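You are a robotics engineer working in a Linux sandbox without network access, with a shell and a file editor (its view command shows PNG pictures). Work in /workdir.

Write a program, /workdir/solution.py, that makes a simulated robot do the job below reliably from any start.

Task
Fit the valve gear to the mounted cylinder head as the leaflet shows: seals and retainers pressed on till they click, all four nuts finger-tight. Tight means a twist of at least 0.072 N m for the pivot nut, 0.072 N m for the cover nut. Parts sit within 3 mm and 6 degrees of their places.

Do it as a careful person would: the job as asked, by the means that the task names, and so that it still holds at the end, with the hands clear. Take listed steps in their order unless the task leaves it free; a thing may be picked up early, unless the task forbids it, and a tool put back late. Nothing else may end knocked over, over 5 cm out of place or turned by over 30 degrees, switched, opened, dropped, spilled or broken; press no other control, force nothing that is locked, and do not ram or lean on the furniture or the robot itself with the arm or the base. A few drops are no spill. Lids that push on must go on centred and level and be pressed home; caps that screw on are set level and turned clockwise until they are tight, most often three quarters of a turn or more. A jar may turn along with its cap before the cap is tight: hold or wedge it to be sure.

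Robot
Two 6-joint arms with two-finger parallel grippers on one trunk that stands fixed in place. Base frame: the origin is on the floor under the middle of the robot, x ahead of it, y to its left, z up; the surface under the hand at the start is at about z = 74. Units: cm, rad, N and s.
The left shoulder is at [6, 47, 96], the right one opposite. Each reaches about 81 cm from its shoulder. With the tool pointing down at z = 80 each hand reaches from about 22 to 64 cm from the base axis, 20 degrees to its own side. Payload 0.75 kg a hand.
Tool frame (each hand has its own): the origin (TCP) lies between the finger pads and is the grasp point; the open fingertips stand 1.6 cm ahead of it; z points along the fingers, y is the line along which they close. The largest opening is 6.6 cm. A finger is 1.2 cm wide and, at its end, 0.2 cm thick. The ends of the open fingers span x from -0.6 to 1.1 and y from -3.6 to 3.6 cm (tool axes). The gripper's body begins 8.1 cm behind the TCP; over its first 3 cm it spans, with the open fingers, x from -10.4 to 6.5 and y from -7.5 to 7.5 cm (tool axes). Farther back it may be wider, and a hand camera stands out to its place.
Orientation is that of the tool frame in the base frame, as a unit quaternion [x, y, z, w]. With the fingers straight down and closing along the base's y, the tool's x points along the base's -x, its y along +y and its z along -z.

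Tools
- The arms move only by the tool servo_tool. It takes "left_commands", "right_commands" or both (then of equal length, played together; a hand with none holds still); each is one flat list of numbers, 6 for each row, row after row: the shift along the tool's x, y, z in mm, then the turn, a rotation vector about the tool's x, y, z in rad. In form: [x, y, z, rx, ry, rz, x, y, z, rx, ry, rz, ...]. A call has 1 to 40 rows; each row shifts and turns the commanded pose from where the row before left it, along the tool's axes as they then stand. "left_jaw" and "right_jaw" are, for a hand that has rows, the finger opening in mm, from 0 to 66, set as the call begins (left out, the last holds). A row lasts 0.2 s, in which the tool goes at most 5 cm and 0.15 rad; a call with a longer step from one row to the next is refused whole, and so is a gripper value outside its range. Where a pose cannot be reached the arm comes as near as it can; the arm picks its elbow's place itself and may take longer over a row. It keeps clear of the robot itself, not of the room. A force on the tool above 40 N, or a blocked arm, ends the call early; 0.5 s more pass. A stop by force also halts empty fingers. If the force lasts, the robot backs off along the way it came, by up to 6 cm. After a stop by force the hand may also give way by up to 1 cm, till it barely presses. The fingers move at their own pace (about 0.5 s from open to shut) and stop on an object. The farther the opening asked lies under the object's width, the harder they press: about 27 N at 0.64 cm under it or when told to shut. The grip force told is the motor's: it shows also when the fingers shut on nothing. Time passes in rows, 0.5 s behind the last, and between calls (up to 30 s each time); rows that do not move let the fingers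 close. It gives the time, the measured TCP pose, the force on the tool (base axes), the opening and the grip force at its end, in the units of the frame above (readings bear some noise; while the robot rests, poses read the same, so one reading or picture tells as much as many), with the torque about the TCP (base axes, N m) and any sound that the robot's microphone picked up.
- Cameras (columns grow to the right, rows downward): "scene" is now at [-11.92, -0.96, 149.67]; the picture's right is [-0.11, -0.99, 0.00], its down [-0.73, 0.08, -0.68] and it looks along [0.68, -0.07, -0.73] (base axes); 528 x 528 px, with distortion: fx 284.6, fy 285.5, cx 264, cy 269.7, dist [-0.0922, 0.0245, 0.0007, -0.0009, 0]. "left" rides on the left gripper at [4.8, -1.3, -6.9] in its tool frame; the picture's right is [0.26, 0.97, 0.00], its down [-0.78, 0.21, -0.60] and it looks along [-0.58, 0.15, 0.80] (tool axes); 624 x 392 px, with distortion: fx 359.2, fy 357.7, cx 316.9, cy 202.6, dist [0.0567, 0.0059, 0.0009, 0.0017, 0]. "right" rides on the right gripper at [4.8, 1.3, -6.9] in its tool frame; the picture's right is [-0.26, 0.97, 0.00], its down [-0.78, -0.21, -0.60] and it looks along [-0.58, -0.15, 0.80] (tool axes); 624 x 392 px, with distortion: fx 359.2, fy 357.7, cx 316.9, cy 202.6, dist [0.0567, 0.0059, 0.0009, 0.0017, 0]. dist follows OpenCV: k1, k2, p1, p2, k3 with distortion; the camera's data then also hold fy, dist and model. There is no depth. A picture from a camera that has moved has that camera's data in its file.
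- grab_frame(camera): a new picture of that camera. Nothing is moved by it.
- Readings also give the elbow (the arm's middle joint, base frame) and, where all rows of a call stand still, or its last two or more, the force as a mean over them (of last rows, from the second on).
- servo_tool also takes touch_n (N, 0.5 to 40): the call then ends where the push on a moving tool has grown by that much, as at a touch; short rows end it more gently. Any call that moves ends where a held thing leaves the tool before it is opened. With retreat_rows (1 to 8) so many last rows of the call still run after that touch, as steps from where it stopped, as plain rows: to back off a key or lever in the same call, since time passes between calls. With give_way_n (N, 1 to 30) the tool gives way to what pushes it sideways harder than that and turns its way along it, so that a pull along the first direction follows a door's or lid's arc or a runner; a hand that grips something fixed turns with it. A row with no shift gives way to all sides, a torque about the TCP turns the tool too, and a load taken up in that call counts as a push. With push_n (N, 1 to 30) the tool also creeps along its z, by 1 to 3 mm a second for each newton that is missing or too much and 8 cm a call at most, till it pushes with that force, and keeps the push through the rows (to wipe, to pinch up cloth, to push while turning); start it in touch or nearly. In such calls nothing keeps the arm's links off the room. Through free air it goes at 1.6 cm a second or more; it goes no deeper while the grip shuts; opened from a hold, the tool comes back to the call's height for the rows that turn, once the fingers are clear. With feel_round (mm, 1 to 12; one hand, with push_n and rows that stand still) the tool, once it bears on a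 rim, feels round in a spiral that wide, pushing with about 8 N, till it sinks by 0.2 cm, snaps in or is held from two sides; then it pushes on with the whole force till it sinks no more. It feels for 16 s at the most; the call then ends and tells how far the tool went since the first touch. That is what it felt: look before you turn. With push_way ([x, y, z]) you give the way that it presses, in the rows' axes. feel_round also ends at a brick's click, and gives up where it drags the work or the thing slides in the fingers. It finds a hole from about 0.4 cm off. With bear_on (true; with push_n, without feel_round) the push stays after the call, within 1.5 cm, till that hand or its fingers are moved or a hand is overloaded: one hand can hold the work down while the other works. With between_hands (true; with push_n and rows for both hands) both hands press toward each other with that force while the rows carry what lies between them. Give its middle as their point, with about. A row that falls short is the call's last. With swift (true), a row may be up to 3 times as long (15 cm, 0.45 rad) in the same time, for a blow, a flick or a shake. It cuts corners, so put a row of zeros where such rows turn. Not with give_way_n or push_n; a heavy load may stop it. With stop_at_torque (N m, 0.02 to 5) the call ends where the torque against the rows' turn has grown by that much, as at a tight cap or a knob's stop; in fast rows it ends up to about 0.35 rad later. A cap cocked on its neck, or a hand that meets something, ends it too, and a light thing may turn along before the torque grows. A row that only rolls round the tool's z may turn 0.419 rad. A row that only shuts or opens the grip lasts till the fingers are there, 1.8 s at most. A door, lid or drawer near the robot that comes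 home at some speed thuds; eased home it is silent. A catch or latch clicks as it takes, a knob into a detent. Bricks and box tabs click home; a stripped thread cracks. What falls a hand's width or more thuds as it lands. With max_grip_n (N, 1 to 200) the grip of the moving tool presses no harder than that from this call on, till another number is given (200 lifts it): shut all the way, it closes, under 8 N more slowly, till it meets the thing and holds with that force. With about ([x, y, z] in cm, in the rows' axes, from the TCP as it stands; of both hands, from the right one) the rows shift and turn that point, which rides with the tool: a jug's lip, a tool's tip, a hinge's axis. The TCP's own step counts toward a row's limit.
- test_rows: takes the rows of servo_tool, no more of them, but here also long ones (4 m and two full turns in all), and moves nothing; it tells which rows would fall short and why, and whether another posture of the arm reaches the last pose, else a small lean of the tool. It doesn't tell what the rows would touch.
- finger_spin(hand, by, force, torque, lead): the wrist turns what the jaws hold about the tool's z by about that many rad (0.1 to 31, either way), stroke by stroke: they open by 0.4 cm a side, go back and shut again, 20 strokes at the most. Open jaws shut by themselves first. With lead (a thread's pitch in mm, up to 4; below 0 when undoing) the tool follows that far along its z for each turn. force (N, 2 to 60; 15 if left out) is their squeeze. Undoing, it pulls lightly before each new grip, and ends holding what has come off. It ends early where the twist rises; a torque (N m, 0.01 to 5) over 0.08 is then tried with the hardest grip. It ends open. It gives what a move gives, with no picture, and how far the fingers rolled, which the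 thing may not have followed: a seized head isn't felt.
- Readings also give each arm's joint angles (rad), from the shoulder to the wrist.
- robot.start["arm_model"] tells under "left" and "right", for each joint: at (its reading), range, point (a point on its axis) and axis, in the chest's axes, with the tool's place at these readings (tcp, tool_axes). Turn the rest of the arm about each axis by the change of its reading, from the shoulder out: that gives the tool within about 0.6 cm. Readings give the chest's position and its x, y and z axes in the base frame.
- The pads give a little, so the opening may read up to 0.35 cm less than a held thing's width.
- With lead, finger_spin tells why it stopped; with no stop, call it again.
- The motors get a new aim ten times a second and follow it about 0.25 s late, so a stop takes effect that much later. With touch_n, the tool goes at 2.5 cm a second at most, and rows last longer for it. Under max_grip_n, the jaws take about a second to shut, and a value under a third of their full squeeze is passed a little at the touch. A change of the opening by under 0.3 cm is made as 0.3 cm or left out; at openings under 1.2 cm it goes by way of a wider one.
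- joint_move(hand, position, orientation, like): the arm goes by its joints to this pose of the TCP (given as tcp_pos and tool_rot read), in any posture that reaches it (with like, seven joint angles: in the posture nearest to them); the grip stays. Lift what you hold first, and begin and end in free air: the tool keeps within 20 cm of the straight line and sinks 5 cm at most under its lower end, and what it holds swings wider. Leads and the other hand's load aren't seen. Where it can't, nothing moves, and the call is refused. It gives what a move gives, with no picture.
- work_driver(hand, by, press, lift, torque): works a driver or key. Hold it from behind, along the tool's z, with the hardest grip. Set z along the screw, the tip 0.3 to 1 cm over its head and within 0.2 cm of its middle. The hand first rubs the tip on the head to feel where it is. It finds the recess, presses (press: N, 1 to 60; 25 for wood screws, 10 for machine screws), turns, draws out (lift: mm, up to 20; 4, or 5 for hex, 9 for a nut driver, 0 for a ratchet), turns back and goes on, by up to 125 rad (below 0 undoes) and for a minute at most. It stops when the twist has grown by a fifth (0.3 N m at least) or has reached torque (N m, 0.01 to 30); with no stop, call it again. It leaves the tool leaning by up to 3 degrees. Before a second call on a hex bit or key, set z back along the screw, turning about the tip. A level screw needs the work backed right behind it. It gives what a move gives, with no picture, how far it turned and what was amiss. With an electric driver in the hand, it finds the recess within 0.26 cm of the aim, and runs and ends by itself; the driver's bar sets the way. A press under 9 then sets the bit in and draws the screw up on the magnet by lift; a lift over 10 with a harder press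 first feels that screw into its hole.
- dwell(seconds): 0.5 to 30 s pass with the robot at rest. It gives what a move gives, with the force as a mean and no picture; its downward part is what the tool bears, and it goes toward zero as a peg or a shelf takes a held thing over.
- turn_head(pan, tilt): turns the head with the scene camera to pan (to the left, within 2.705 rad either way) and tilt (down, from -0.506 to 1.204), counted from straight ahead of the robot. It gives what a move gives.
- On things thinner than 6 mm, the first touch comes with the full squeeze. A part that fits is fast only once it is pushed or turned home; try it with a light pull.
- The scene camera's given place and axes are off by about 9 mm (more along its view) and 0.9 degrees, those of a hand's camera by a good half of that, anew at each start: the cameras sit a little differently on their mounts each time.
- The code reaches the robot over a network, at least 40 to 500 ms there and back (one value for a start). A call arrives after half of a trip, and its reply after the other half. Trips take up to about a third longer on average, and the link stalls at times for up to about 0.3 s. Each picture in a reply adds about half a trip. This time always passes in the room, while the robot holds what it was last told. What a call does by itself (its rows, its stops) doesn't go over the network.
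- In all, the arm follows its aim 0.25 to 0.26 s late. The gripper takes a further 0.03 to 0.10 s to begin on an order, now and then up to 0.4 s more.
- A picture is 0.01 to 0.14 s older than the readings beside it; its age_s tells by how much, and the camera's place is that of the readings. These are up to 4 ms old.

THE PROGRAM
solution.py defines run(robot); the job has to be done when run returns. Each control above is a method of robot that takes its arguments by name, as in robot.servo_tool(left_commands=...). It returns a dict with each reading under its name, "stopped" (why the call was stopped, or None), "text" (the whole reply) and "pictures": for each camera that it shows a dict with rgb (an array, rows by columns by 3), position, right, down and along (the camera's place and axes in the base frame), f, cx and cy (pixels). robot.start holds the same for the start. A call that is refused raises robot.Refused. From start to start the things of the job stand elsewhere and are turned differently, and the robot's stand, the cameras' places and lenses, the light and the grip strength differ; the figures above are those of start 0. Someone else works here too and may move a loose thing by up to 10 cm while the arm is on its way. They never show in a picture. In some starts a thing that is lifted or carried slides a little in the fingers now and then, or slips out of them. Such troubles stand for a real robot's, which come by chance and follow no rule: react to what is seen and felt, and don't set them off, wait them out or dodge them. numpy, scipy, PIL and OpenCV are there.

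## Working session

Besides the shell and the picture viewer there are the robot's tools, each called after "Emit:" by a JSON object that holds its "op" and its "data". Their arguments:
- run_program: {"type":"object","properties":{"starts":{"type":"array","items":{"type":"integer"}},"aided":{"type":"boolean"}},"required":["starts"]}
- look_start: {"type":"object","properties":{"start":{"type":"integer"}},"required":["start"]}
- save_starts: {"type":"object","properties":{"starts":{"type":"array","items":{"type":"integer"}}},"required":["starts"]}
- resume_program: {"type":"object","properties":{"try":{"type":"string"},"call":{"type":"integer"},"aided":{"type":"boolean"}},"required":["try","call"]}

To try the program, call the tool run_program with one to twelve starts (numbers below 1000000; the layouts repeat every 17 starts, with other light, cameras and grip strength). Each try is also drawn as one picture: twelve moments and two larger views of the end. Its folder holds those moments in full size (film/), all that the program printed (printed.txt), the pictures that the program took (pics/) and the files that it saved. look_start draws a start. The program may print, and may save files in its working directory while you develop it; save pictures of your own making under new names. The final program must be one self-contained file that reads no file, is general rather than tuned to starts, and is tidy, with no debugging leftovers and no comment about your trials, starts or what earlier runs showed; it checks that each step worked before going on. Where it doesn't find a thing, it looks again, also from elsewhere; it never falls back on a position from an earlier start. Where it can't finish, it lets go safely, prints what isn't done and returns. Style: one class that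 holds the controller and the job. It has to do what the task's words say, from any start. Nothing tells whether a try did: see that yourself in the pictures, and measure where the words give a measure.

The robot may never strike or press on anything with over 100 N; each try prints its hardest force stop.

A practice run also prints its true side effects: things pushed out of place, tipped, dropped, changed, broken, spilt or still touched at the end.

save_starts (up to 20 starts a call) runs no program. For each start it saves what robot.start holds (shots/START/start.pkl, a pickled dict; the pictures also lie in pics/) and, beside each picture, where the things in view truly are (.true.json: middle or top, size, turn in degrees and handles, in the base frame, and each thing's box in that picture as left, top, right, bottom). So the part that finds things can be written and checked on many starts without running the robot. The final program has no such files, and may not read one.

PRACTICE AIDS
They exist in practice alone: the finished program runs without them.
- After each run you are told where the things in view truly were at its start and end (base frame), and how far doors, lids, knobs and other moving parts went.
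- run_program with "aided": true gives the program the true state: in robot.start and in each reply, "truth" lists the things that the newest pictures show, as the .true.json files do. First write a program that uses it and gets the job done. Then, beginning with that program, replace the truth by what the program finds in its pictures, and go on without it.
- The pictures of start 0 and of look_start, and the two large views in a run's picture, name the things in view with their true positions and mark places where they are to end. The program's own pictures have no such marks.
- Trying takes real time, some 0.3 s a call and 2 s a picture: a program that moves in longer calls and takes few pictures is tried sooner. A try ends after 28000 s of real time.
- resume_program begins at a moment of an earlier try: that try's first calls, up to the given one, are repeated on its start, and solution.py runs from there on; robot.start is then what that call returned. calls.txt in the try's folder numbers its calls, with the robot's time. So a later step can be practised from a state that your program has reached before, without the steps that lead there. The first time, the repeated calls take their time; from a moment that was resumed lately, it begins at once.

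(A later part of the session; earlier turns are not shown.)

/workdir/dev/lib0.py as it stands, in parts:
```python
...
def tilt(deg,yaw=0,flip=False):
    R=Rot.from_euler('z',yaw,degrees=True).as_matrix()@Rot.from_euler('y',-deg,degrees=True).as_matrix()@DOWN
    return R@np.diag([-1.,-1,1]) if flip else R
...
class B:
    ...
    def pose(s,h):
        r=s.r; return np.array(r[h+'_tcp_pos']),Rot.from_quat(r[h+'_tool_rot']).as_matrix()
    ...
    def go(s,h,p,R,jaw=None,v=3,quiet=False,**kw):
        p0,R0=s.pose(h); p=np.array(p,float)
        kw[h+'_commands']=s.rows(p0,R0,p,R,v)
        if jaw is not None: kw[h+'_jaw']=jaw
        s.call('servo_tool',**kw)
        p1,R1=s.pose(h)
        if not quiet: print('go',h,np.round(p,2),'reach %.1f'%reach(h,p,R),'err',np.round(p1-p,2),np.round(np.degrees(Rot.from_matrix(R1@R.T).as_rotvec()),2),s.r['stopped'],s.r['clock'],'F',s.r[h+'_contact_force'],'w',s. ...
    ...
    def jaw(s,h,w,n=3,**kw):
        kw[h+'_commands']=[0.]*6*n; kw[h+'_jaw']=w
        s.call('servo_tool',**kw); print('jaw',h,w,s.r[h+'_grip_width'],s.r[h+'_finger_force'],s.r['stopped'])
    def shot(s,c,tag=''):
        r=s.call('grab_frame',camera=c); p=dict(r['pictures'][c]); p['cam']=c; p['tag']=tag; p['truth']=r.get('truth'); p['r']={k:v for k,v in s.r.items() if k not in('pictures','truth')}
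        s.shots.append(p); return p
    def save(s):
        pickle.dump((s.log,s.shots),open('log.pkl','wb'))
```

View /workdir/dev/a.png

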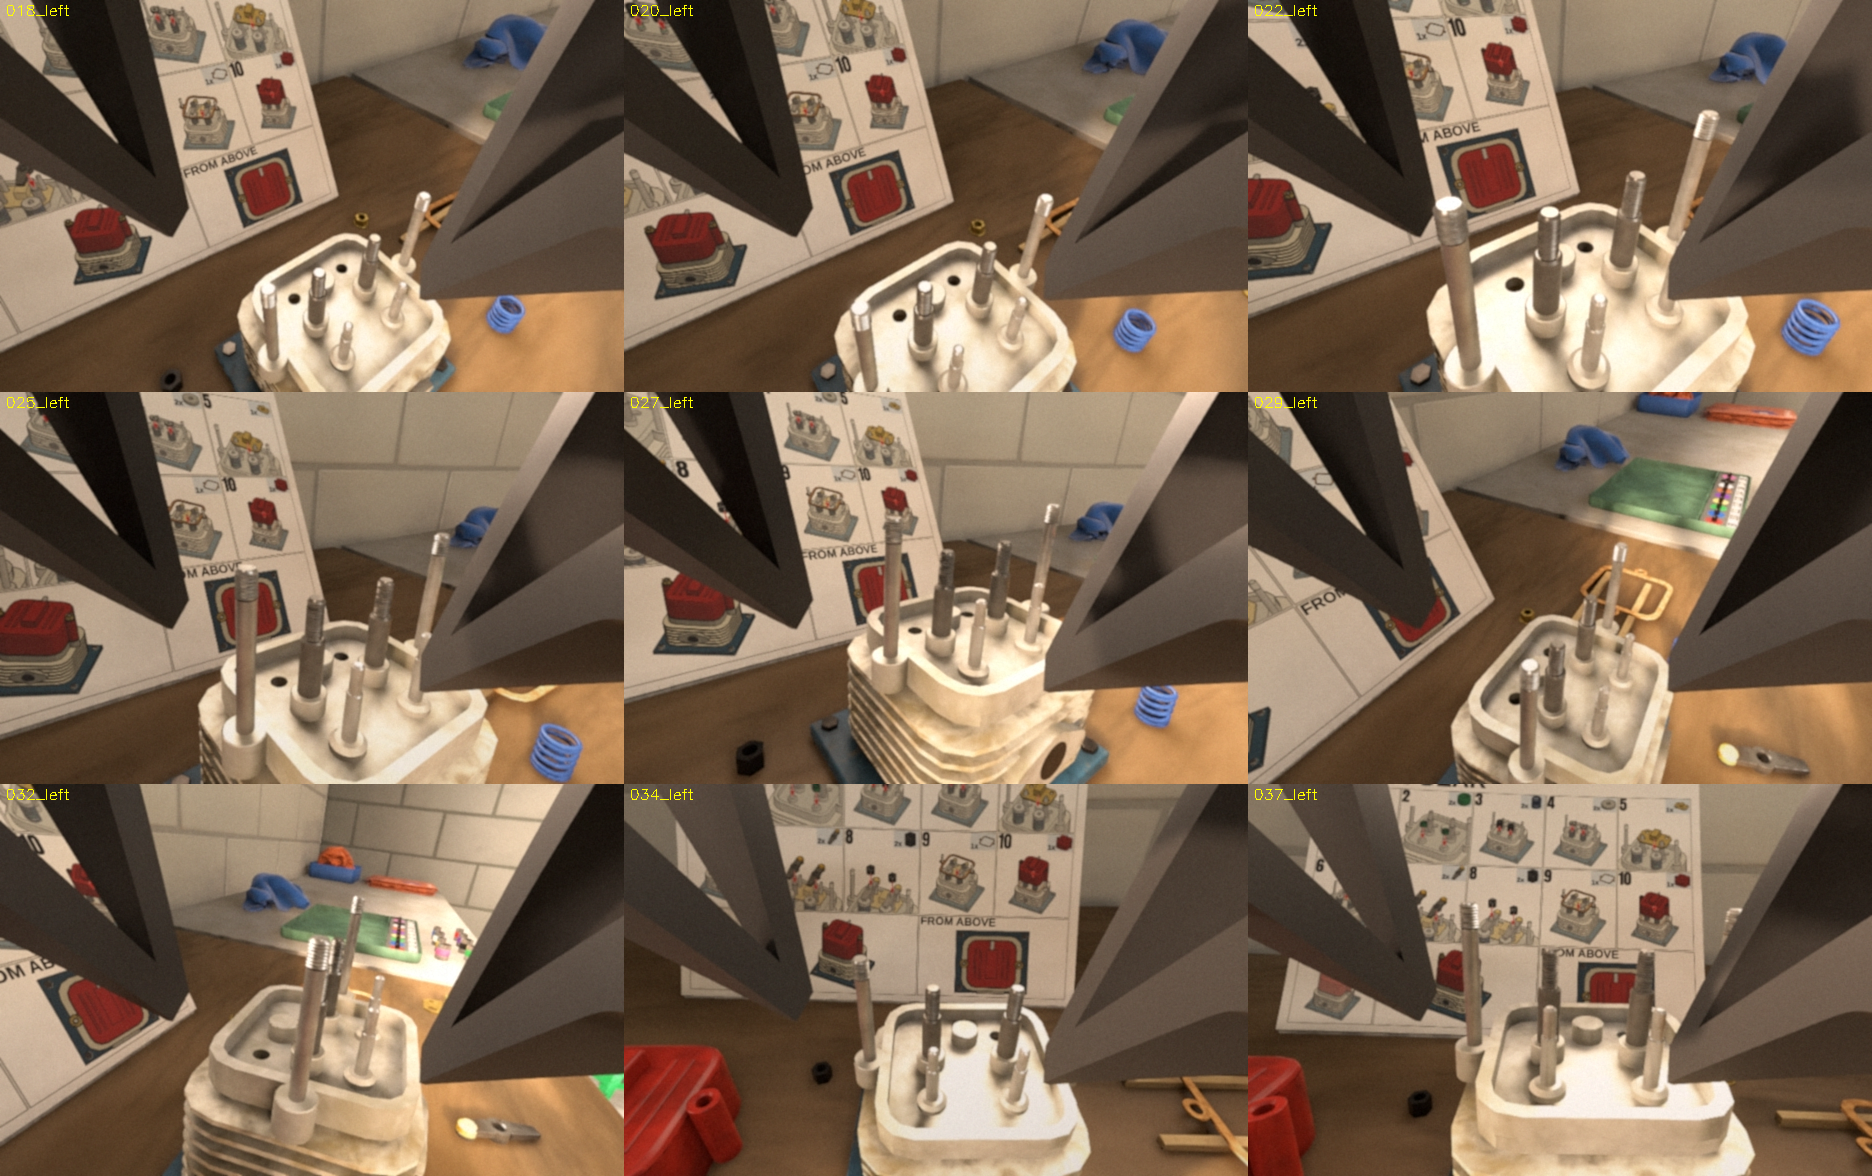

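View /workdir/dev/b.png

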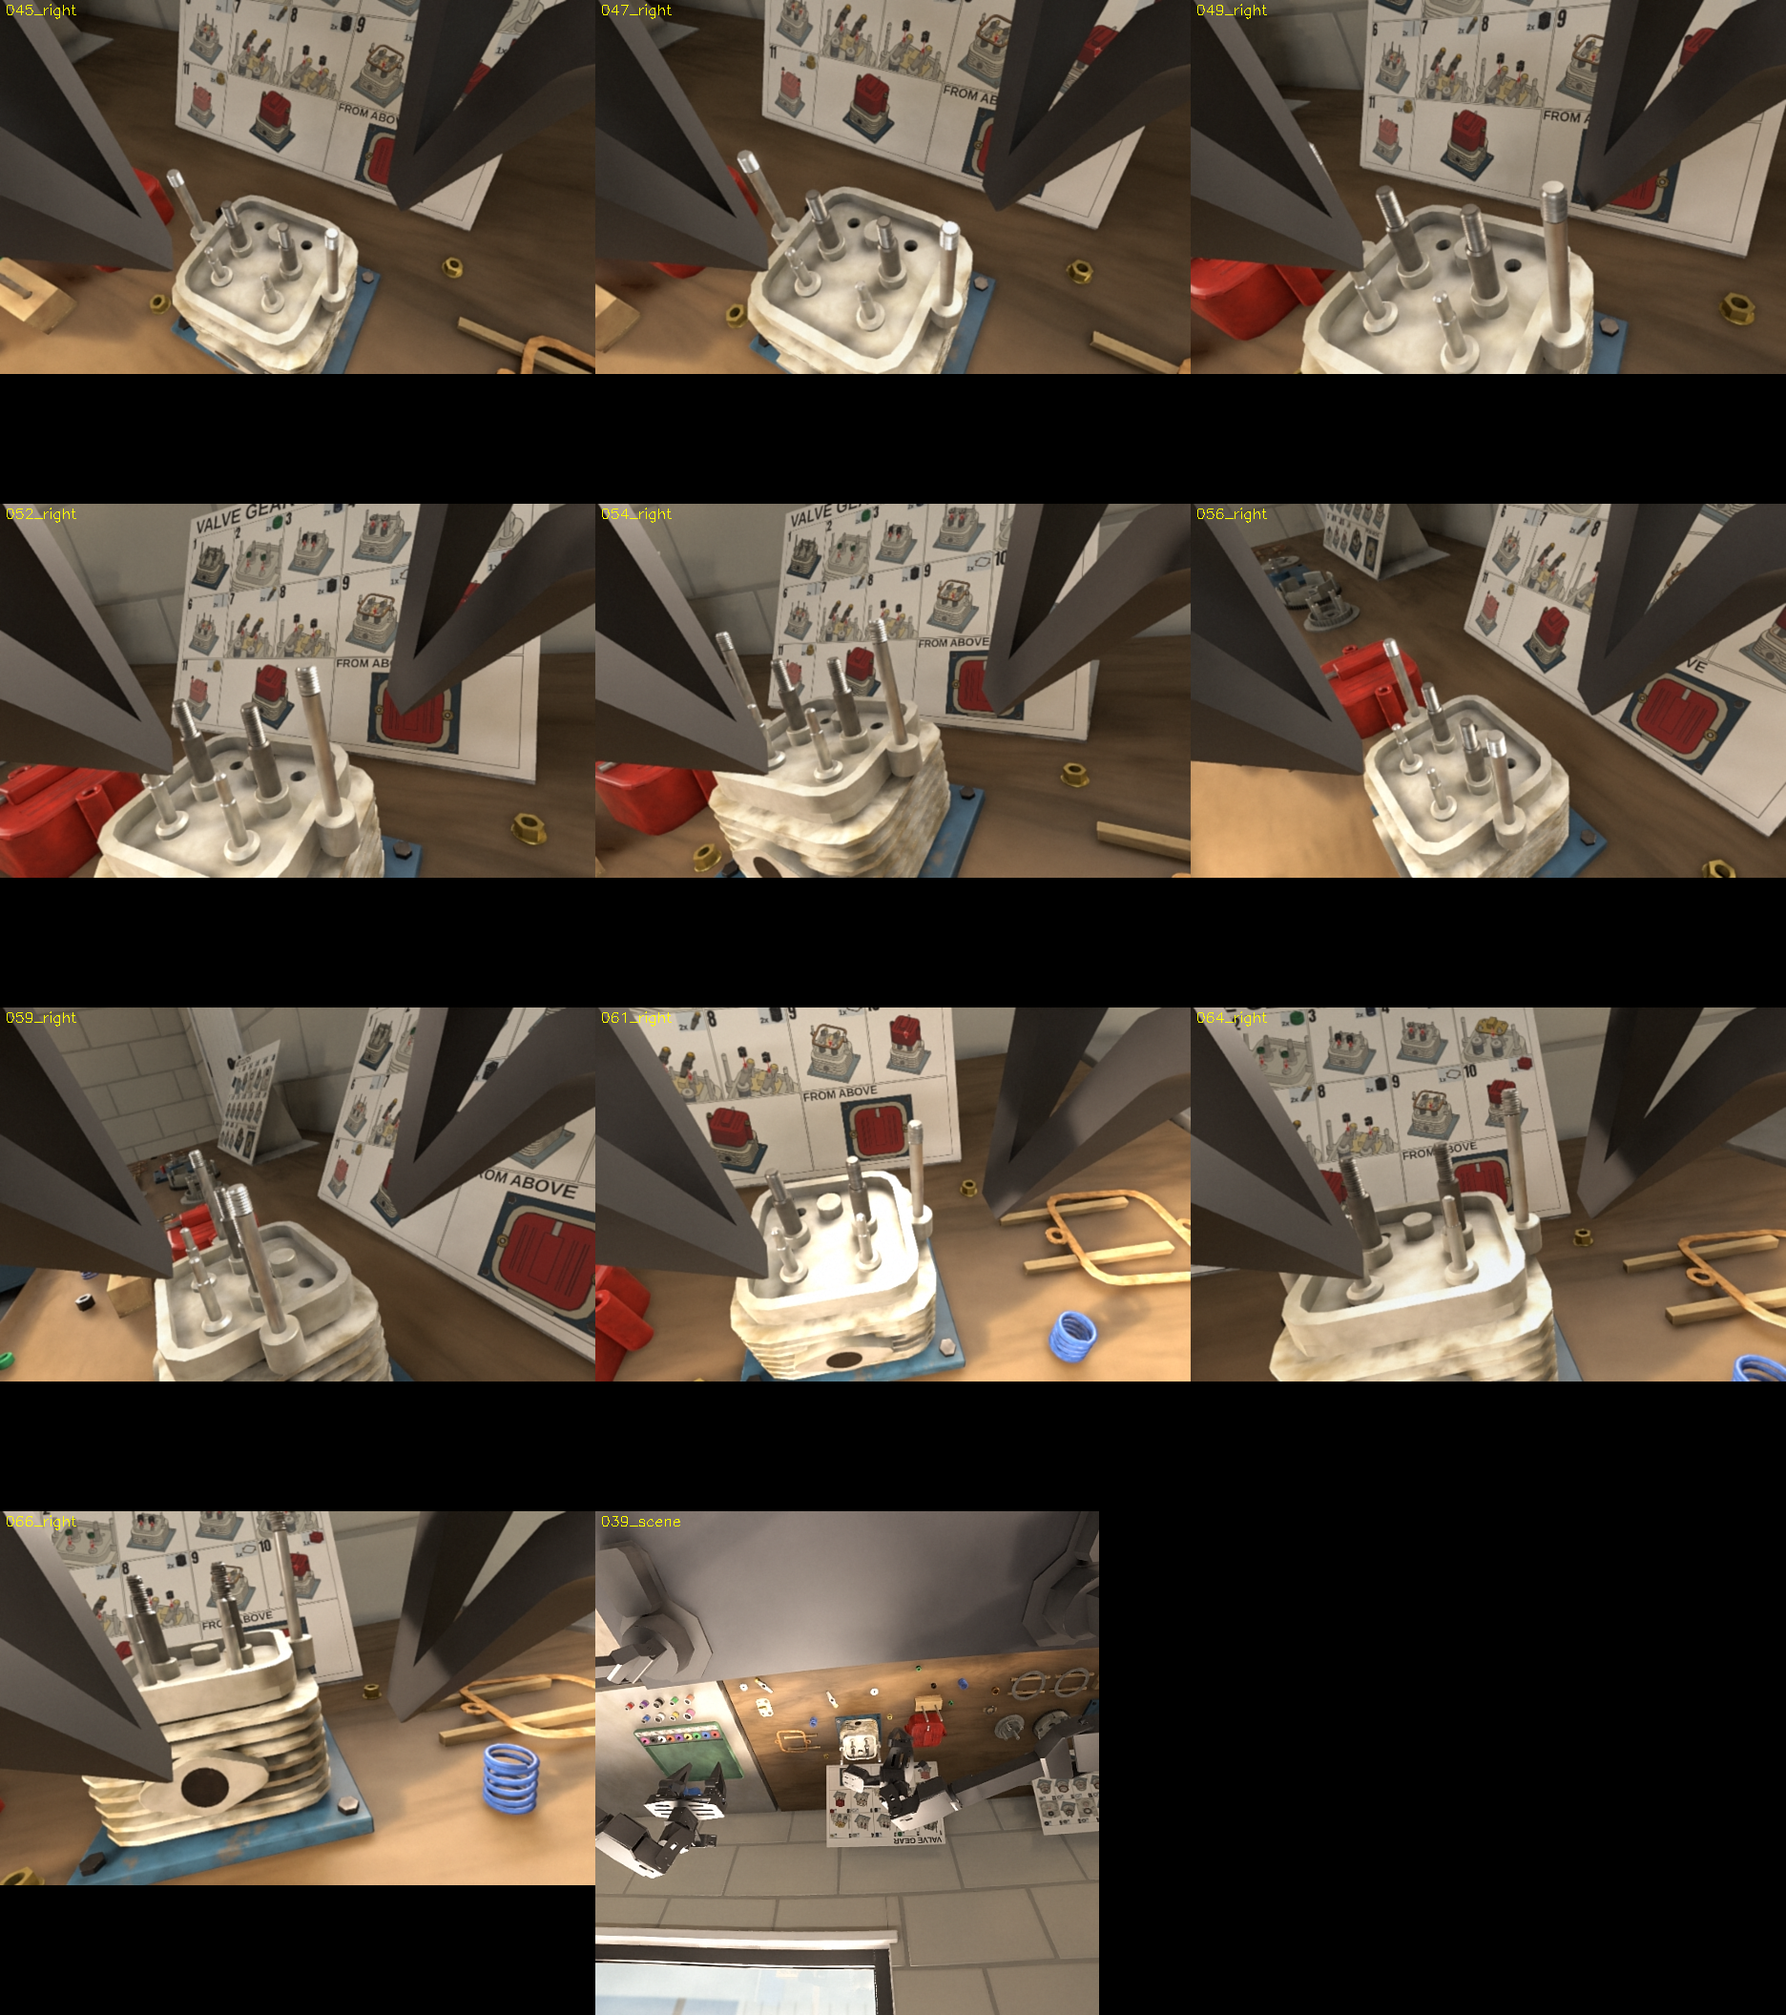

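```bash
cd /workdir; cat > dev/kin.py <<'E'
import numpy as np
from scipy.spatial.transform import Rotation as Rot
IDX=[0,1,3,4,5,6]
def rotm(v): return Rot.from_rotvec(v).as_matrix()
class Kin:
    def __init__(s,m,chest=(0,0,96)):
        s.q0=np.array(m['at'])[IDX]; s.pt=np.array(m['point'])[IDX]+chest; s.ax=np.array(m['axis'])[IDX]; s.ax/=np.linalg.norm(s.ax,axis=1)[:,None]
        s.p=np.array(m['tcp'])+chest; s.R=Rot.from_matrix(np.array(m['tool_axes']).T).as_matrix(); s.lim=np.array(m['range'])[IDX]
    def fk(s,q,full=False):
        R=np.eye(3);t=np.zeros(3);P=[];A=[]
        for j in range(6):
            P.append(R@s.pt[j]+t);A.append(R@s.ax[j])
            Rj=rotm(s.ax[j]*(q[j]-s.q0[j])); t=R@(s.pt[j]-Rj@s.pt[j])+t; R=R@Rj
        p=R@s.p+t
        if full: return p,R@s.R,np.array(P),np.array(A)
        return p,R@s.R
    def jac(s,q):
        p,R,P,A=s.fk(q,True); return np.vstack([np.cross(A,p-P).T,A.T])
    def ik(s,p,R,q):
        q=np.array(q,float)
        for i in range(30):
            p0,R0=s.fk(q); e=np.r_[p-p0,Rot.from_matrix(R@R0.T).as_rotvec()]
            d=np.linalg.solve(s.jac(q),e); q+=d*min(1,.3/max(abs(d).max(),1e-9))
            if abs(d).max()<1e-7: break
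        return q
E
cat > dev/an1.py <<'E'
import sys; sys.path.insert(0,'/workdir/dev')
from kin import *
import pickle
np.set_printoptions(precision=2,suppress=True,linewidth=200)
st=pickle.load(open('shots/0/start.pkl','rb')); log,shots=pickle.load(open('runs/004_start0/log.pkl','rb'))
for h in ['left','right']:
    K=Kin(st['arm_model'][h]); p,R,P,A=K.fk(np.zeros(6),True); print(h,p,R.round(3).tolist(),P.round(3).tolist(),A.round(3).tolist())
h='right';K=Kin(st['arm_model'][h])
pc,Rc=K.fk(K.q0); qp=K.q0; n=0
for name,kw,r in log:
    if h+'_commands' in kw:
        for row in np.reshape(kw[h+'_commands'],(-1,6)):
            pc=pc+Rc@row[:3]/10; Rc=Rc@rotm(row[3:])
        q=np.array(r[h+'_joint angles'])[IDX]; qc=K.ik(pc,Rc,q)
        tau=K.jac(q).T@np.r_[np.array(r[h+'_contact_force'])/100,r[h+'_wrist_torque']]
        n+=1
        if n<36: print('dq',np.degrees(q-qp),'lag',np.degrees(qc-q),'tau',tau,'fkerr',np.round(K.fk(q)[0]-r[h+'_tcp_pos'],2)); 
        qp=q
E
python3 dev/an1.py
```

```text
left [ 11.94  47.   175.98] [[1.0, 0.001, -0.001], [-0.001, 1.0, -0.0], [0.001, 0.0, 1.0]] [[6.0, 47.0, 91.19], [6.0, 47.0, 96.0], [11.957, 47.001, 125.999], [11.961, 46.998, 145.998], [11.953, 47.004, 155.997], [11.951, 46.999, 166.478]] [[0.0, 0.0, -1.0], [-0.0, 1.0, 0.0], [-0.0, 1.0, -0.0], [-0.0, 0.0, -1.0], [-0.0, 1.0, 0.0], [-0.0, 0.0, -1.0]]
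right [ 11.95 -47.   175.98] [[1.0, -0.001, -0.001], [0.001, 1.0, 0.0], [0.001, -0.0, 1.0]] [[6.0, -47.0, 91.2], [6.0, -47.0, 96.0], [11.959, -47.0, 126.002], [11.958, -46.998, 146.001], [11.957, -47.001, 155.998], [11.954, -46.999, 166.478]] [[0.0, 0.0, 1.0], [0.0, 1.0, 0.0], [0.0, 1.0, 0.0], [0.0, -0.0, 1.0], [0.0, 1.0, 0.0], [-0.0, 0.0, 1.0]]
dq [-16.53 -20.78  28.84   0.05  -8.14 -16.31] lag [-0.12 -0.85  0.58 -0.   -0.23 -0.32] tau [ 0.25 -0.07 -1.84  0.22 -0.83  0.02] fkerr [-0.01 -0.05 -0.04]
dq [ 15.81  49.33 -37.82  -0.69 -21.37 -29.28] lag [ 0.06  0.35 -0.67  0.14 -0.29 -0.31] tau [-0.36  1.01  2.65 -0.17  1.87 -0.02] fkerr [ 0.02 -0.01 -0.04]
dq [ 0.    6.19 -2.69  0.   -4.01 -0.23] lag [-0.32  0.12 -0.13  0.37 -0.61 -0.38] tau [-0.12  1.08  2.94 -0.08  2.1  -0.  ] fkerr [-0.03  0.02 -0.04]
dq [ -0.29  -4.01  16.67  -0.52 -25.78   0.34] lag [-0.09 -2.48  1.51 -0.11 -1.48  0.09] tau [ 0.21 -0.27 -2.68  0.1  -1.73  0.03] fkerr [ 0.07 -0.03 -0.01]
dq [  0.29  -9.91  21.03  -4.18 -23.43   4.35] lag [ 0.22 -2.29  1.42 -0.27 -1.03  0.41] tau [-0.46  0.33 -2.2  -0.08 -1.17  0.04] fkerr [ 0.    0.02 -0.03]
dq [ 0.69 -5.61 10.71 -1.43 -5.1   2.01] lag [ 0.24 -1.93  1.25 -0.21 -0.66  0.26] tau [-0.15  0.46 -1.73  0.02 -0.82  0.07] fkerr [0.03 0.03 0.06]
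dq [ -7.16  11.8  -35.12  14.9   44.12 -41.08] lag [-0.29  0.38 -0.28  0.19 -0.06 -0.5 ] tau [0.57 0.96 2.85 0.01 1.69 0.02] fkerr [ 0.02 -0.01  0.03]
dq [ -9.8   -0.06  15.58  29.74 -18.62 -40.68] lag [-0.3  -1.06  1.08  0.61 -0.5  -0.57] tau [-0.35 -0.88 -1.95  0.24 -0.8  -0.06] fkerr [0.02 0.06 0.  ]
dq [ 26.3    3.15 -17.48 -50.31  21.72 124.56] lag [ 0.01  0.52 -0.5   0.17 -0.01  0.13] tau [-0.26  0.52  2.35  0.19  1.52  0.04] fkerr [-0.03  0.02 -0.01]
dq [  6.02   0.23  14.27 -26.13 -17.99  25.1 ] lag [ 0.12 -1.17  0.98 -0.59 -0.91  0.5 ] tau [ 0.46 -0.5  -1.88 -0.25 -0.93  0.04] fkerr [-0.02  0.03  0.04]
dq [ 4.35  0.11 10.54 -9.97 -7.1  15.93] lag [ 0.26  0.    0.66 -0.75 -0.53  0.87] tau [-0.09 -0.45 -0.76 -0.19 -0.1   0.01] fkerr [0.02 0.03 0.04]
dq [-15.18 -15.64  -5.79  44.86  13.81 -83.82] lag [-0.15 -1.48 -0.76  0.44  0.19 -0.31] tau [0.27 1.45 1.51 0.15 0.38 0.02] fkerr [ 0.02 -0.01  0.02]
dq [ -4.98  13.52 -18.22   1.15 -13.69  -4.87] lag [-0.19  0.7  -1.35  0.44 -0.08 -0.38] tau [ 0.18  0.86  2.57  0.06  1.63 -0.  ] fkerr [-0.01  0.02 -0.02]
dq [-0.8   1.72 -2.92  0.8   0.57 -1.32] lag [-0.27  0.35 -0.67  0.48  0.2  -0.41] tau [-0.05  0.68  2.73 -0.02  1.63 -0.03] fkerr [0.02 0.01 0.  ]
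dq [-0.92  1.26 -2.01  0.86  0.74 -1.38] lag [-0.21  0.52 -1.03  0.4   0.37 -0.31] tau [0.66 0.7  2.63 0.15 1.58 0.02] fkerr [-0.02  0.02 -0.01]
dq [ 0.4   0.11  0.8  -0.4  -0.34  0.8 ] lag [ 0.24 -1.02  0.53  0.02 -0.21  0.16] tau [-0.52 -0.91 -2.05 -0.1  -1.1   0.02] fkerr [0.06 0.01 0.04]
dq [ 1.03  0.    2.12 -0.86 -0.57  1.38] lag [ 0.09 -2.39  0.67  0.04 -0.49  0.14] tau [ 0.24  0.78 -1.99  0.06 -1.49 -0.  ] fkerr [-0.07  0.04 -0.03]
dq [ 0.86 -1.49  2.29 -0.92 -0.92  1.49] lag [ 0.14 -2.21  0.54  0.08 -0.39  0.07] tau [-0.12 -0.06 -2.29 -0.04 -1.44  0.01] fkerr [-0.01 -0.01  0.03]
dq [-0.57 -0.11 -0.92  0.52  0.29 -0.97] lag [-0.19 -0.79 -0.71  0.44  0.14 -0.38] tau [ 0.39  0.97  1.98  0.07  1.02 -0.05] fkerr [ 0.02 -0.02  0.04]
dq [-0.11  0.   -0.4   0.06  0.11 -0.23] lag [-0.17 -0.65 -0.53  0.47  0.11 -0.28] tau [-0.05  1.36  1.95 -0.06  0.88 -0.05] fkerr [ 0.05 -0.02  0.01]
dq [ 0.    0.   -0.17  0.    0.11  0.  ] lag [-0.25 -0.52 -0.58  0.56  0.08 -0.42] tau [0.42 1.1  1.94 0.12 0.97 0.02] fkerr [ 0.03 -0.02  0.03]
dq [-0.11  0.   -0.29  0.23  0.11 -0.17] lag [-0.23 -0.38 -0.52  0.41  0.05 -0.39] tau [ 0.56  1.1   2.3   0.13  1.2  -0.  ] fkerr [0.02 0.   0.02]
dq [0. 0. 0. 0. 0. 0.] lag [-0.32 -0.25 -0.74  0.5   0.13 -0.52] tau [-0.57  1.07  2.35 -0.1   1.24  0.  ] fkerr [-0.   -0.01 -0.03]
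dq [-0.06  0.   -0.34  0.11  0.17 -0.23] lag [-0.35 -0.11 -0.62  0.47  0.04 -0.43] tau [ 0.56  1.05  2.37  0.1   1.25 -0.04] fkerr [-0.02  0.05  0.  ]
dq [-0.11  0.   -0.17  0.06  0.11 -0.06] lag [-0.32  0.03 -0.67  0.49  0.01 -0.51] tau [-0.17  0.58  2.44  0.    1.44  0.02] fkerr [-0.06  0.01 -0.03]
dq [-0.11  0.   -0.4   0.11  0.29 -0.23] lag [-0.3   0.16 -0.5   0.46 -0.19 -0.41] tau [ 0.37  1.15  2.51  0.06  1.34 -0.03] fkerr [-0.02  0.03  0.01]
dq [-0.11  0.   -0.29  0.11  0.11 -0.17] lag [-0.27  0.3  -0.44  0.43 -0.21 -0.37] tau [-0.27  1.1   2.73 -0.06  1.5  -0.01] fkerr [-0.01  0.    0.  ]
dq [-0.06  0.   -0.11  0.    0.    0.  ] lag [-0.12  0.16 -0.1   0.35 -0.3  -0.24] tau [-0.13 -0.36  0.87 -0.02  0.73 -0.01] fkerr [ 0.03 -0.02  0.06]
dq [0. 0. 0. 0. 0. 0.] lag [-0.04  0.03  0.13  0.26 -0.38 -0.11] tau [ 0.08 -0.4   0.84  0.03  0.74  0.02] fkerr [ 0.02 -0.03  0.06]
dq [0.   0.11 0.   0.   0.   0.06] lag [ 0.05 -0.23  0.35  0.18 -0.47 -0.03] tau [-0.09 -0.88 -0.42 -0.    0.01  0.  ] fkerr [ 0.01 -0.03 -0.06]
dq [ 0.06  0.    0.   -0.11  0.    0.11] lag [ 0.08 -0.36  0.57  0.21 -0.55 -0.01] tau [ 0.26 -0.74 -1.16  0.08 -0.51  0.02] fkerr [ 0.02 -0.03 -0.04]
dq [ 0.11  0.    0.29 -0.11 -0.11  0.11] lag [ 0.06 -0.5   0.51  0.24 -0.52  0.01] tau [-0.35 -1.19 -2.06 -0.07 -1.01 -0.01] fkerr [-0.01  0.01 -0.02]
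dq [ 0.    0.    0.23  0.   -0.17  0.  ] lag [ 0.15 -0.63  0.5   0.16 -0.44  0.15] tau [-0.07 -1.02 -1.94 -0.   -0.94  0.02] fkerr [-0.    0.01 -0.01]
dq [ 0.23  0.    0.29 -0.17  0.    0.4 ] lag [ 0.01 -0.77  0.44  0.24 -0.52 -0.11] tau [ 0.   -0.75 -1.54  0.05 -0.75  0.03] fkerr [-0.01  0.02 -0.04]
dq [0. 0. 0. 0. 0. 0.] lag [ 0.1  -0.9   0.66  0.16 -0.6   0.02] tau [-0.06 -0.79 -1.89 -0.01 -0.97  0.  ] fkerr [ 0.01  0.02 -0.01]
```

```bash
cd /workdir; cat > dev/ba0.py <<'E'
import sys; sys.path.insert(0,'/workdir/dev')
import numpy as np,json,cv2
from kin import *
from scipy.optimize import least_squares
np.set_printoptions(precision=2,suppress=True,linewidth=200)
L={'018_left':dict(cL=(268,289),cR=(424,196),rL=(319,272),rR=(374,237),sL=(347,323),sR=(402,286),hL=(294,299),hR=(342,268),bL=(229,347)),
'022_left':dict(cL=(201,204),cR=(460,115),rL=(302,211),rR=(388,174),sL=(351,297),hL=(267,285),hR=(337,247),bL=(172,377)),
'025_left':dict(cL=(246,176),cR=(441,144),rL=(316,207),rR=(385,187),sL=(358,271),sR=(426,243),hL=(279,290),hR=(342,265)),
'029_left':dict(cL=(282,273),cR=(371,154),rL=(310,254),rR=(342,205),sL=(356,295),sR=(382,243),hL=(267,307),hR=(301,260)),
'034_left':dict(cL=(236,175),rL=(309,204),rR=(394,204),sL=(309,266),sR=(400,266),hR=(371,252)),
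'027_left':dict(cL=(268,125),cR=(428,114),rL=(322,159),rR=(380,150),sL=(356,207),sR=(415,191),hL=(292,239),hR=(343,222),bL=(205,330),fR=(465,353))}
Rr={'045_right':dict(cL=(177,177),cR=(337,236),rL=(230,207),rR=(288,229),sL=(214,255),sR=(269,283),hL=(263,229),hR=(311,248),bR=(373,280)),
'049_right':dict(cR=(368,190),rL=(195,193),rR=(284,213),sL=(165,256),sR=(254,299),hL=(257,248),hR=(327,269),bR=(425,329)),
'061_right':dict(cR=(324,118),rL=(181,169),rR=(262,155),sL=(182,226),sR=(270,212),hL=(208,207),fR=(357,343)),
'054_right':dict(cL=(130,133),cR=(286,120),rL=(186,160),rR=(243,158),sL=(158,205),sR=(222,208),hL=(230,224),hR=(286,225),bR=(378,293))}
for k,v in Rr.items(): L[k]={a:(b[0]*1.0331,b[1]*1.0331) for a,b in v.items()}
names=list(L); C=[json.load(open(f'runs/004_start0/pics/{n}.json')) for n in names]
keys='crshbf'
x0=np.r_[[0,5.7,88, .3,2.3,86, -2.5,2.3,85, 2.8,2.3,80.5, 6,6,75.3, -6,6,75.3],46.5,-3,np.zeros(6*len(C))]
def res(x):
    M=x[:18].reshape(6,3); r=[[M[0,0]*100,(M[4,2]-75.3)*1,(M[4,2]-M[5,2])*10]]
    for i,(n,c) in enumerate(zip(names,C)):
        d=x[20+6*i:26+6*i]; R=np.array([c['right'],c['down'],c['along']]).T; R=rotm(d[3:])@R; p=c['position']+d[:3]
        X=np.array([M[keys.index(k[0])]*[1,1 if k[1]=='L' else -1,1]+[x[18],x[19],0] for k in L[n]])
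        K=np.array([[c['f'],0,c['cx']],[0,c['fy'],c['cy']],[0,0,1]])
        uv=cv2.projectPoints(((X-p)@R).reshape(-1,1,3),np.zeros(3),np.zeros(3),K,np.array(c['dist']))[0].reshape(-1,2)
        r+=[(np.array([623,391])-uv-np.array(list(L[n].values()))).ravel(),d[:3]/.6,d[3:]/.06]
    return np.concatenate(r)
s=least_squares(res,x0); print(s.x[:18].reshape(6,3),s.x[18:20],np.sqrt(np.mean(s.fun**2)))
for i,n in enumerate(names): print(n,s.x[20+6*i:23+6*i],np.degrees(s.x[23+6*i:26+6*i]))
E
python3 dev/ba0.py; python3 -c "
import pickle,numpy as np
log,shots=pickle.load(open('/workdir/runs/004_start0/log.pkl','rb'))
q=np.array([r['right_joint angles'] for n,k,r in log if 'clock' in r])
for j in [0,1,3,4,5,6]:
    u=np.unique(q[:,j]); print(j,len(u),abs(np.exp(2j*np.pi*u/(2*np.pi/4096)).mean()).round(2),np.angle(np.exp(2j*np.pi*u/(2*np.pi/4096)).mean()).round(2))
"
```

```text
[[-0.    5.35 90.33]
 [ 0.36  2.08 88.48]
 [-2.15  2.1  86.86]
 [ 2.68  2.09 83.16]
 [ 5.8   6.2  76.43]
 [-4.67  6.04 76.42]] [44.17 -2.92] 0.9529180580057024
018_left [ 0.04  0.12 -0.24] [ 3.66 -0.15 -5.98]
022_left [0.06 0.31 0.01] [ 4.06 -1.52 -6.22]
025_left [ 0.21  0.15 -0.09] [ 4.85 -2.39 -5.07]
029_left [ 0.04 -0.12 -0.05] [ 2.74 -0.97 -7.29]
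034_left [ 0.54  0.78 -0.09] [ 4.46  0.28 -5.45]
027_left [ 0.27 -0.06 -0.17] [ 4.99 -2.76 -4.49]
045_right [-0.43 -0.18  0.01] [ 1.21  3.89 -2.41]
049_right [-0.33 -0.48  0.21] [ 0.81  3.67 -2.  ]
061_right [ 0.1  -0.62  0.15] [ 1.11  3.65 -2.82]
054_right [-0.49  0.1  -0.13] [ 1.24  2.41 -4.86]
0 28 0.15 2.82
1 28 0.14 -2.09
3 49 0.14 2.26
4 30 0.1 0.83
5 37 0.2 -3.0
6 37 0.11 -1.09
```

```bash
cd /workdir; cat > solution.py <<'E'
import sys; sys.path.insert(0,'/workdir/dev')
from lib0 import *
def run(robot):
    b=B(robot)
    def look(h,tag,P,t,y,dist=12):
        R=tilt(t,y); s=1 if h=='right' else -1
        al=R@np.array([-.58,-.15*s,.8]); cam=np.array(P)-al*dist
        p=cam-R@np.array([4.8,1.3*s,-6.9])
        p0,R0=b.pose(h)
        if np.linalg.norm(p0[:2]-p[:2])>5:
            b.go(h,[*p0[:2],max(p0[2],91)],R0,quiet=True); b.go(h,[*p[:2],max(p[2],91)],R,quiet=True)
        b.go(h,p,R,quiet=True); b.shot(h,tag)
    b.go('left',[25,35,110],tilt(0),quiet=True)
    for tag,P,views in [('plate',[32.9,-32.7,74.5],[(-25,0,14),(10,30,15),(15,100,15)]),('rocker',[32.1,-10.5,74.5],[(-20,60,13),(10,20,14),(15,100,14)]),
        ('ret',[24.7,-36.7,74.5],[(-25,0,12),(25,20,16)]),('spring',[39.3,-17.7,75.5],[(0,20,13),(25,20,15)]),('gasket',[47.6,-27,74.8],[(-20,20,18),(10,0,19),(10,70,19)]),('cnut',[55.9,-16.1,74.5],[(15,20,14)])]:
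        for t,y,d in views: look('right',tag,P,t,y,d)
    b.go('right',[45,-25,95],tilt(20,20),quiet=True)
    b.go('right',[55,-8,97],tilt(40,20),quiet=True)
    for w in [66,50,36,24,13,6,0]:
        b.jaw('right',w); b.shot('right','jaw%d'%w)
    b.jaw('right',66)
    b.go('right',[25,-35,110],tilt(0),quiet=True)
    for tag,P,views in [('seal',[36.9,26.8,74.4],[(-20,0,11),(20,0,14)]),('pnut',[30.3,20.6,74.6],[(-10,-30,11),(20,-30,14)]),('rods',[35.5,19,80],[(10,-10,20),(20,-60,20)]),('cover',[45.6,18.8,79],[(-15,-30,20),(10,0,24),(10,-80,22),(15,-30,24)])]:
        for t,y,d in views: look('left',tag,P,t,y,d)
    b.go('left',[35,25,100],tilt(10,-20),quiet=True)
    b.go('left',[55,8,97],tilt(40,-20),quiet=True)
    for w in [66,50,36,24,13,6,0]:
        b.jaw('left',w); b.shot('left','jaw%d'%w)
    b.jaw('left',66)
    b.go('left',[32,12,96],tilt(0,0),quiet=True)
    b.go('right',[30,-12,104],tilt(55,80),quiet=True); b.shot('right','grip')
    b.go('left',[32,12,96],tilt(0,-90),quiet=True); b.shot('right','grip')
    b.go('left',[32,12,96],tilt(0,0),jaw=13,quiet=True)
    b.go('right',[31,-3,100],tilt(55,80),quiet=True); b.shot('right','grip')
    b.go('left',[32,12,96],tilt(0,-90),quiet=True); b.shot('right','grip')
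    b.go('left',[32,12,96],tilt(0,85),quiet=True); b.shot('right','grip')
    b.save()
E
cat > dev/ms.py <<'E'
import sys,cv2,numpy as np,pickle,glob
# usage: ms.py run out cols scale crop idx...   (upright shots from log.pkl)
run,out,cols,sc,crop=sys.argv[1],sys.argv[2],int(sys.argv[3]),float(sys.argv[4]),sys.argv[5]
log,shots=pickle.load(open(glob.glob(f'/workdir/runs/{run}*')[0]+'/log.pkl','rb'))
idx=[]
for a in sys.argv[6:]: idx+=list(range(int(a.split('-')[0]),int(a.split('-')[-1])+1))
ims=[]
for i in idx:
    im=shots[i]['rgb'][::-1,::-1,::-1]
    if crop!='-': x0,y0,x1,y1=map(int,crop.split(',')); im=im[y0:y1,x0:x1]
    im=cv2.resize(im,None,fx=sc,fy=sc,interpolation=cv2.INTER_CUBIC if sc>1 else cv2.INTER_AREA)
    cv2.putText(im,'%d %s'%(i,shots[i]['tag']),(5,15),0,.5,(0,255,255),1); ims.append(im)
while len(ims)%cols: ims.append(ims[0]*0)
cv2.imwrite(out,np.vstack([np.hstack(ims[i:i+cols]) for i in range(0,len(ims),cols)]))
E
```

```text
(no output)
```

Emit:
{"op": "run_program", "data": {"starts": [0], "aided": true}}

```text
start 0: the program ran to its end; ended at 198 s after 130 calls; force stops 1, the hardest at 45 N; side effects: none; picture: runs/005_start0/film.png
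truly, at the start (base frame, cm): valve spring middle [29.8, 29.0, 75.5], turned 35.0 degrees; push rod middle [35.5, 21.0, 79.8], turned -90.0 degrees; rocker arm middle [25.1, -30.4, 74.5], turned 128.0 degrees; valve spring middle [39.3, -17.7, 75.5], turned -2.0 degrees; push rod middle [35.5, 17.0, 79.8], turned -90.0 degrees; rocker arm middle [32.1, -10.5, 74.5], turned -69.0 degrees; guide plate middle [32.9, -32.7, 74.8], turned 180.0 degrees; cork gasket middle [47.6, -27.0, 74.6], turned -92.0 degrees; rocker cover middle [45.6, 18.8, 77.5], turned 89.0 degrees; stem seal middle [36.9, 26.8, 74.4], turned 13.0 degrees; spring retainer middle [30.5, 2.7, 74.4], turned -173.0 degrees; spring retainer middle [24.7, -36.7, 74.4], turned -62.0 degrees; pivot nut middle [51.7, 8.1, 74.6], turned 44.0 degrees; pivot nut middle [30.3, 20.6, 74.6], turned -176.0 degrees; cover nut middle [55.9, -16.1, 74.5], turned -88.0 degrees; cover nut middle [40.4, 7.4, 74.5], turned 50.0 degrees
truly, at the end (base frame, cm): valve spring middle [29.8, 29.0, 75.5], turned 35.0 degrees; push rod middle [35.3, 20.8, 79.8], turned -88.0 degrees; rocker arm middle [25.1, -30.4, 74.5], turned 128.0 degrees; valve spring middle [33.1, -19.1, 75.5], turned 2.0 degrees; push rod middle [35.5, 17.0, 79.8], turned -90.0 degrees; rocker arm middle [32.1, -10.5, 74.5], turned -69.0 degrees; guide plate middle [32.9, -32.7, 74.8], turned 180.0 degrees; cork gasket middle [47.6, -27.0, 74.6], turned -92.0 degrees; rocker cover middle [45.6, 18.8, 77.5], turned 89.0 degrees; spring retainer middle [30.5, 2.7, 74.4], turned -173.0 degrees; spring retainer middle [24.7, -36.7, 74.4], turned -62.0 degrees; pivot nut middle [30.3, 20.6, 74.6], turned -176.0 degrees; cover nut middle [40.4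, 7.4, 74.5], turned 50.0 degrees; bronze bush middle [33.5, 40.0, 74.6], turned -90.0 degrees; thrust washer middle [40.5, 40.0, 74.9], turned -90.0 degrees; valve gear leaflet middle [71.3, 3.8, 87.3], turned -93.0 degrees
jaw right 66 6.59 0.0 None
jaw right 50 4.99 0.0 None
jaw right 36 3.59 0.1 None
jaw right 24 2.42 0.1 None
jaw right 13 1.29 0.0 None
jaw right 6 0.59 0.1 None
jaw right 0 0.0 21.4 None
jaw right 66 6.55 0.1 None
jaw left 66 6.59 0.1 None
jaw left 50 4.99 0.1 None
jaw left 36 3.59 0.0 None
jaw left 24 2.42 0.1 None
jaw left 13 1.29 0.1 None
jaw left 6 0.59 0.0 None
jaw left 0 0.0 20.8 None
jaw left 66 6.59 0.1 None
```

```bash
cd /workdir; python3 dev/ms.py 005 dev/a.png 4 1.5 170,70,470,310 0-13 21-24; python3 dev/ms.py 005 dev/b.png 3 1 - 25-30 38-42 18
```

```text
(no output)
```

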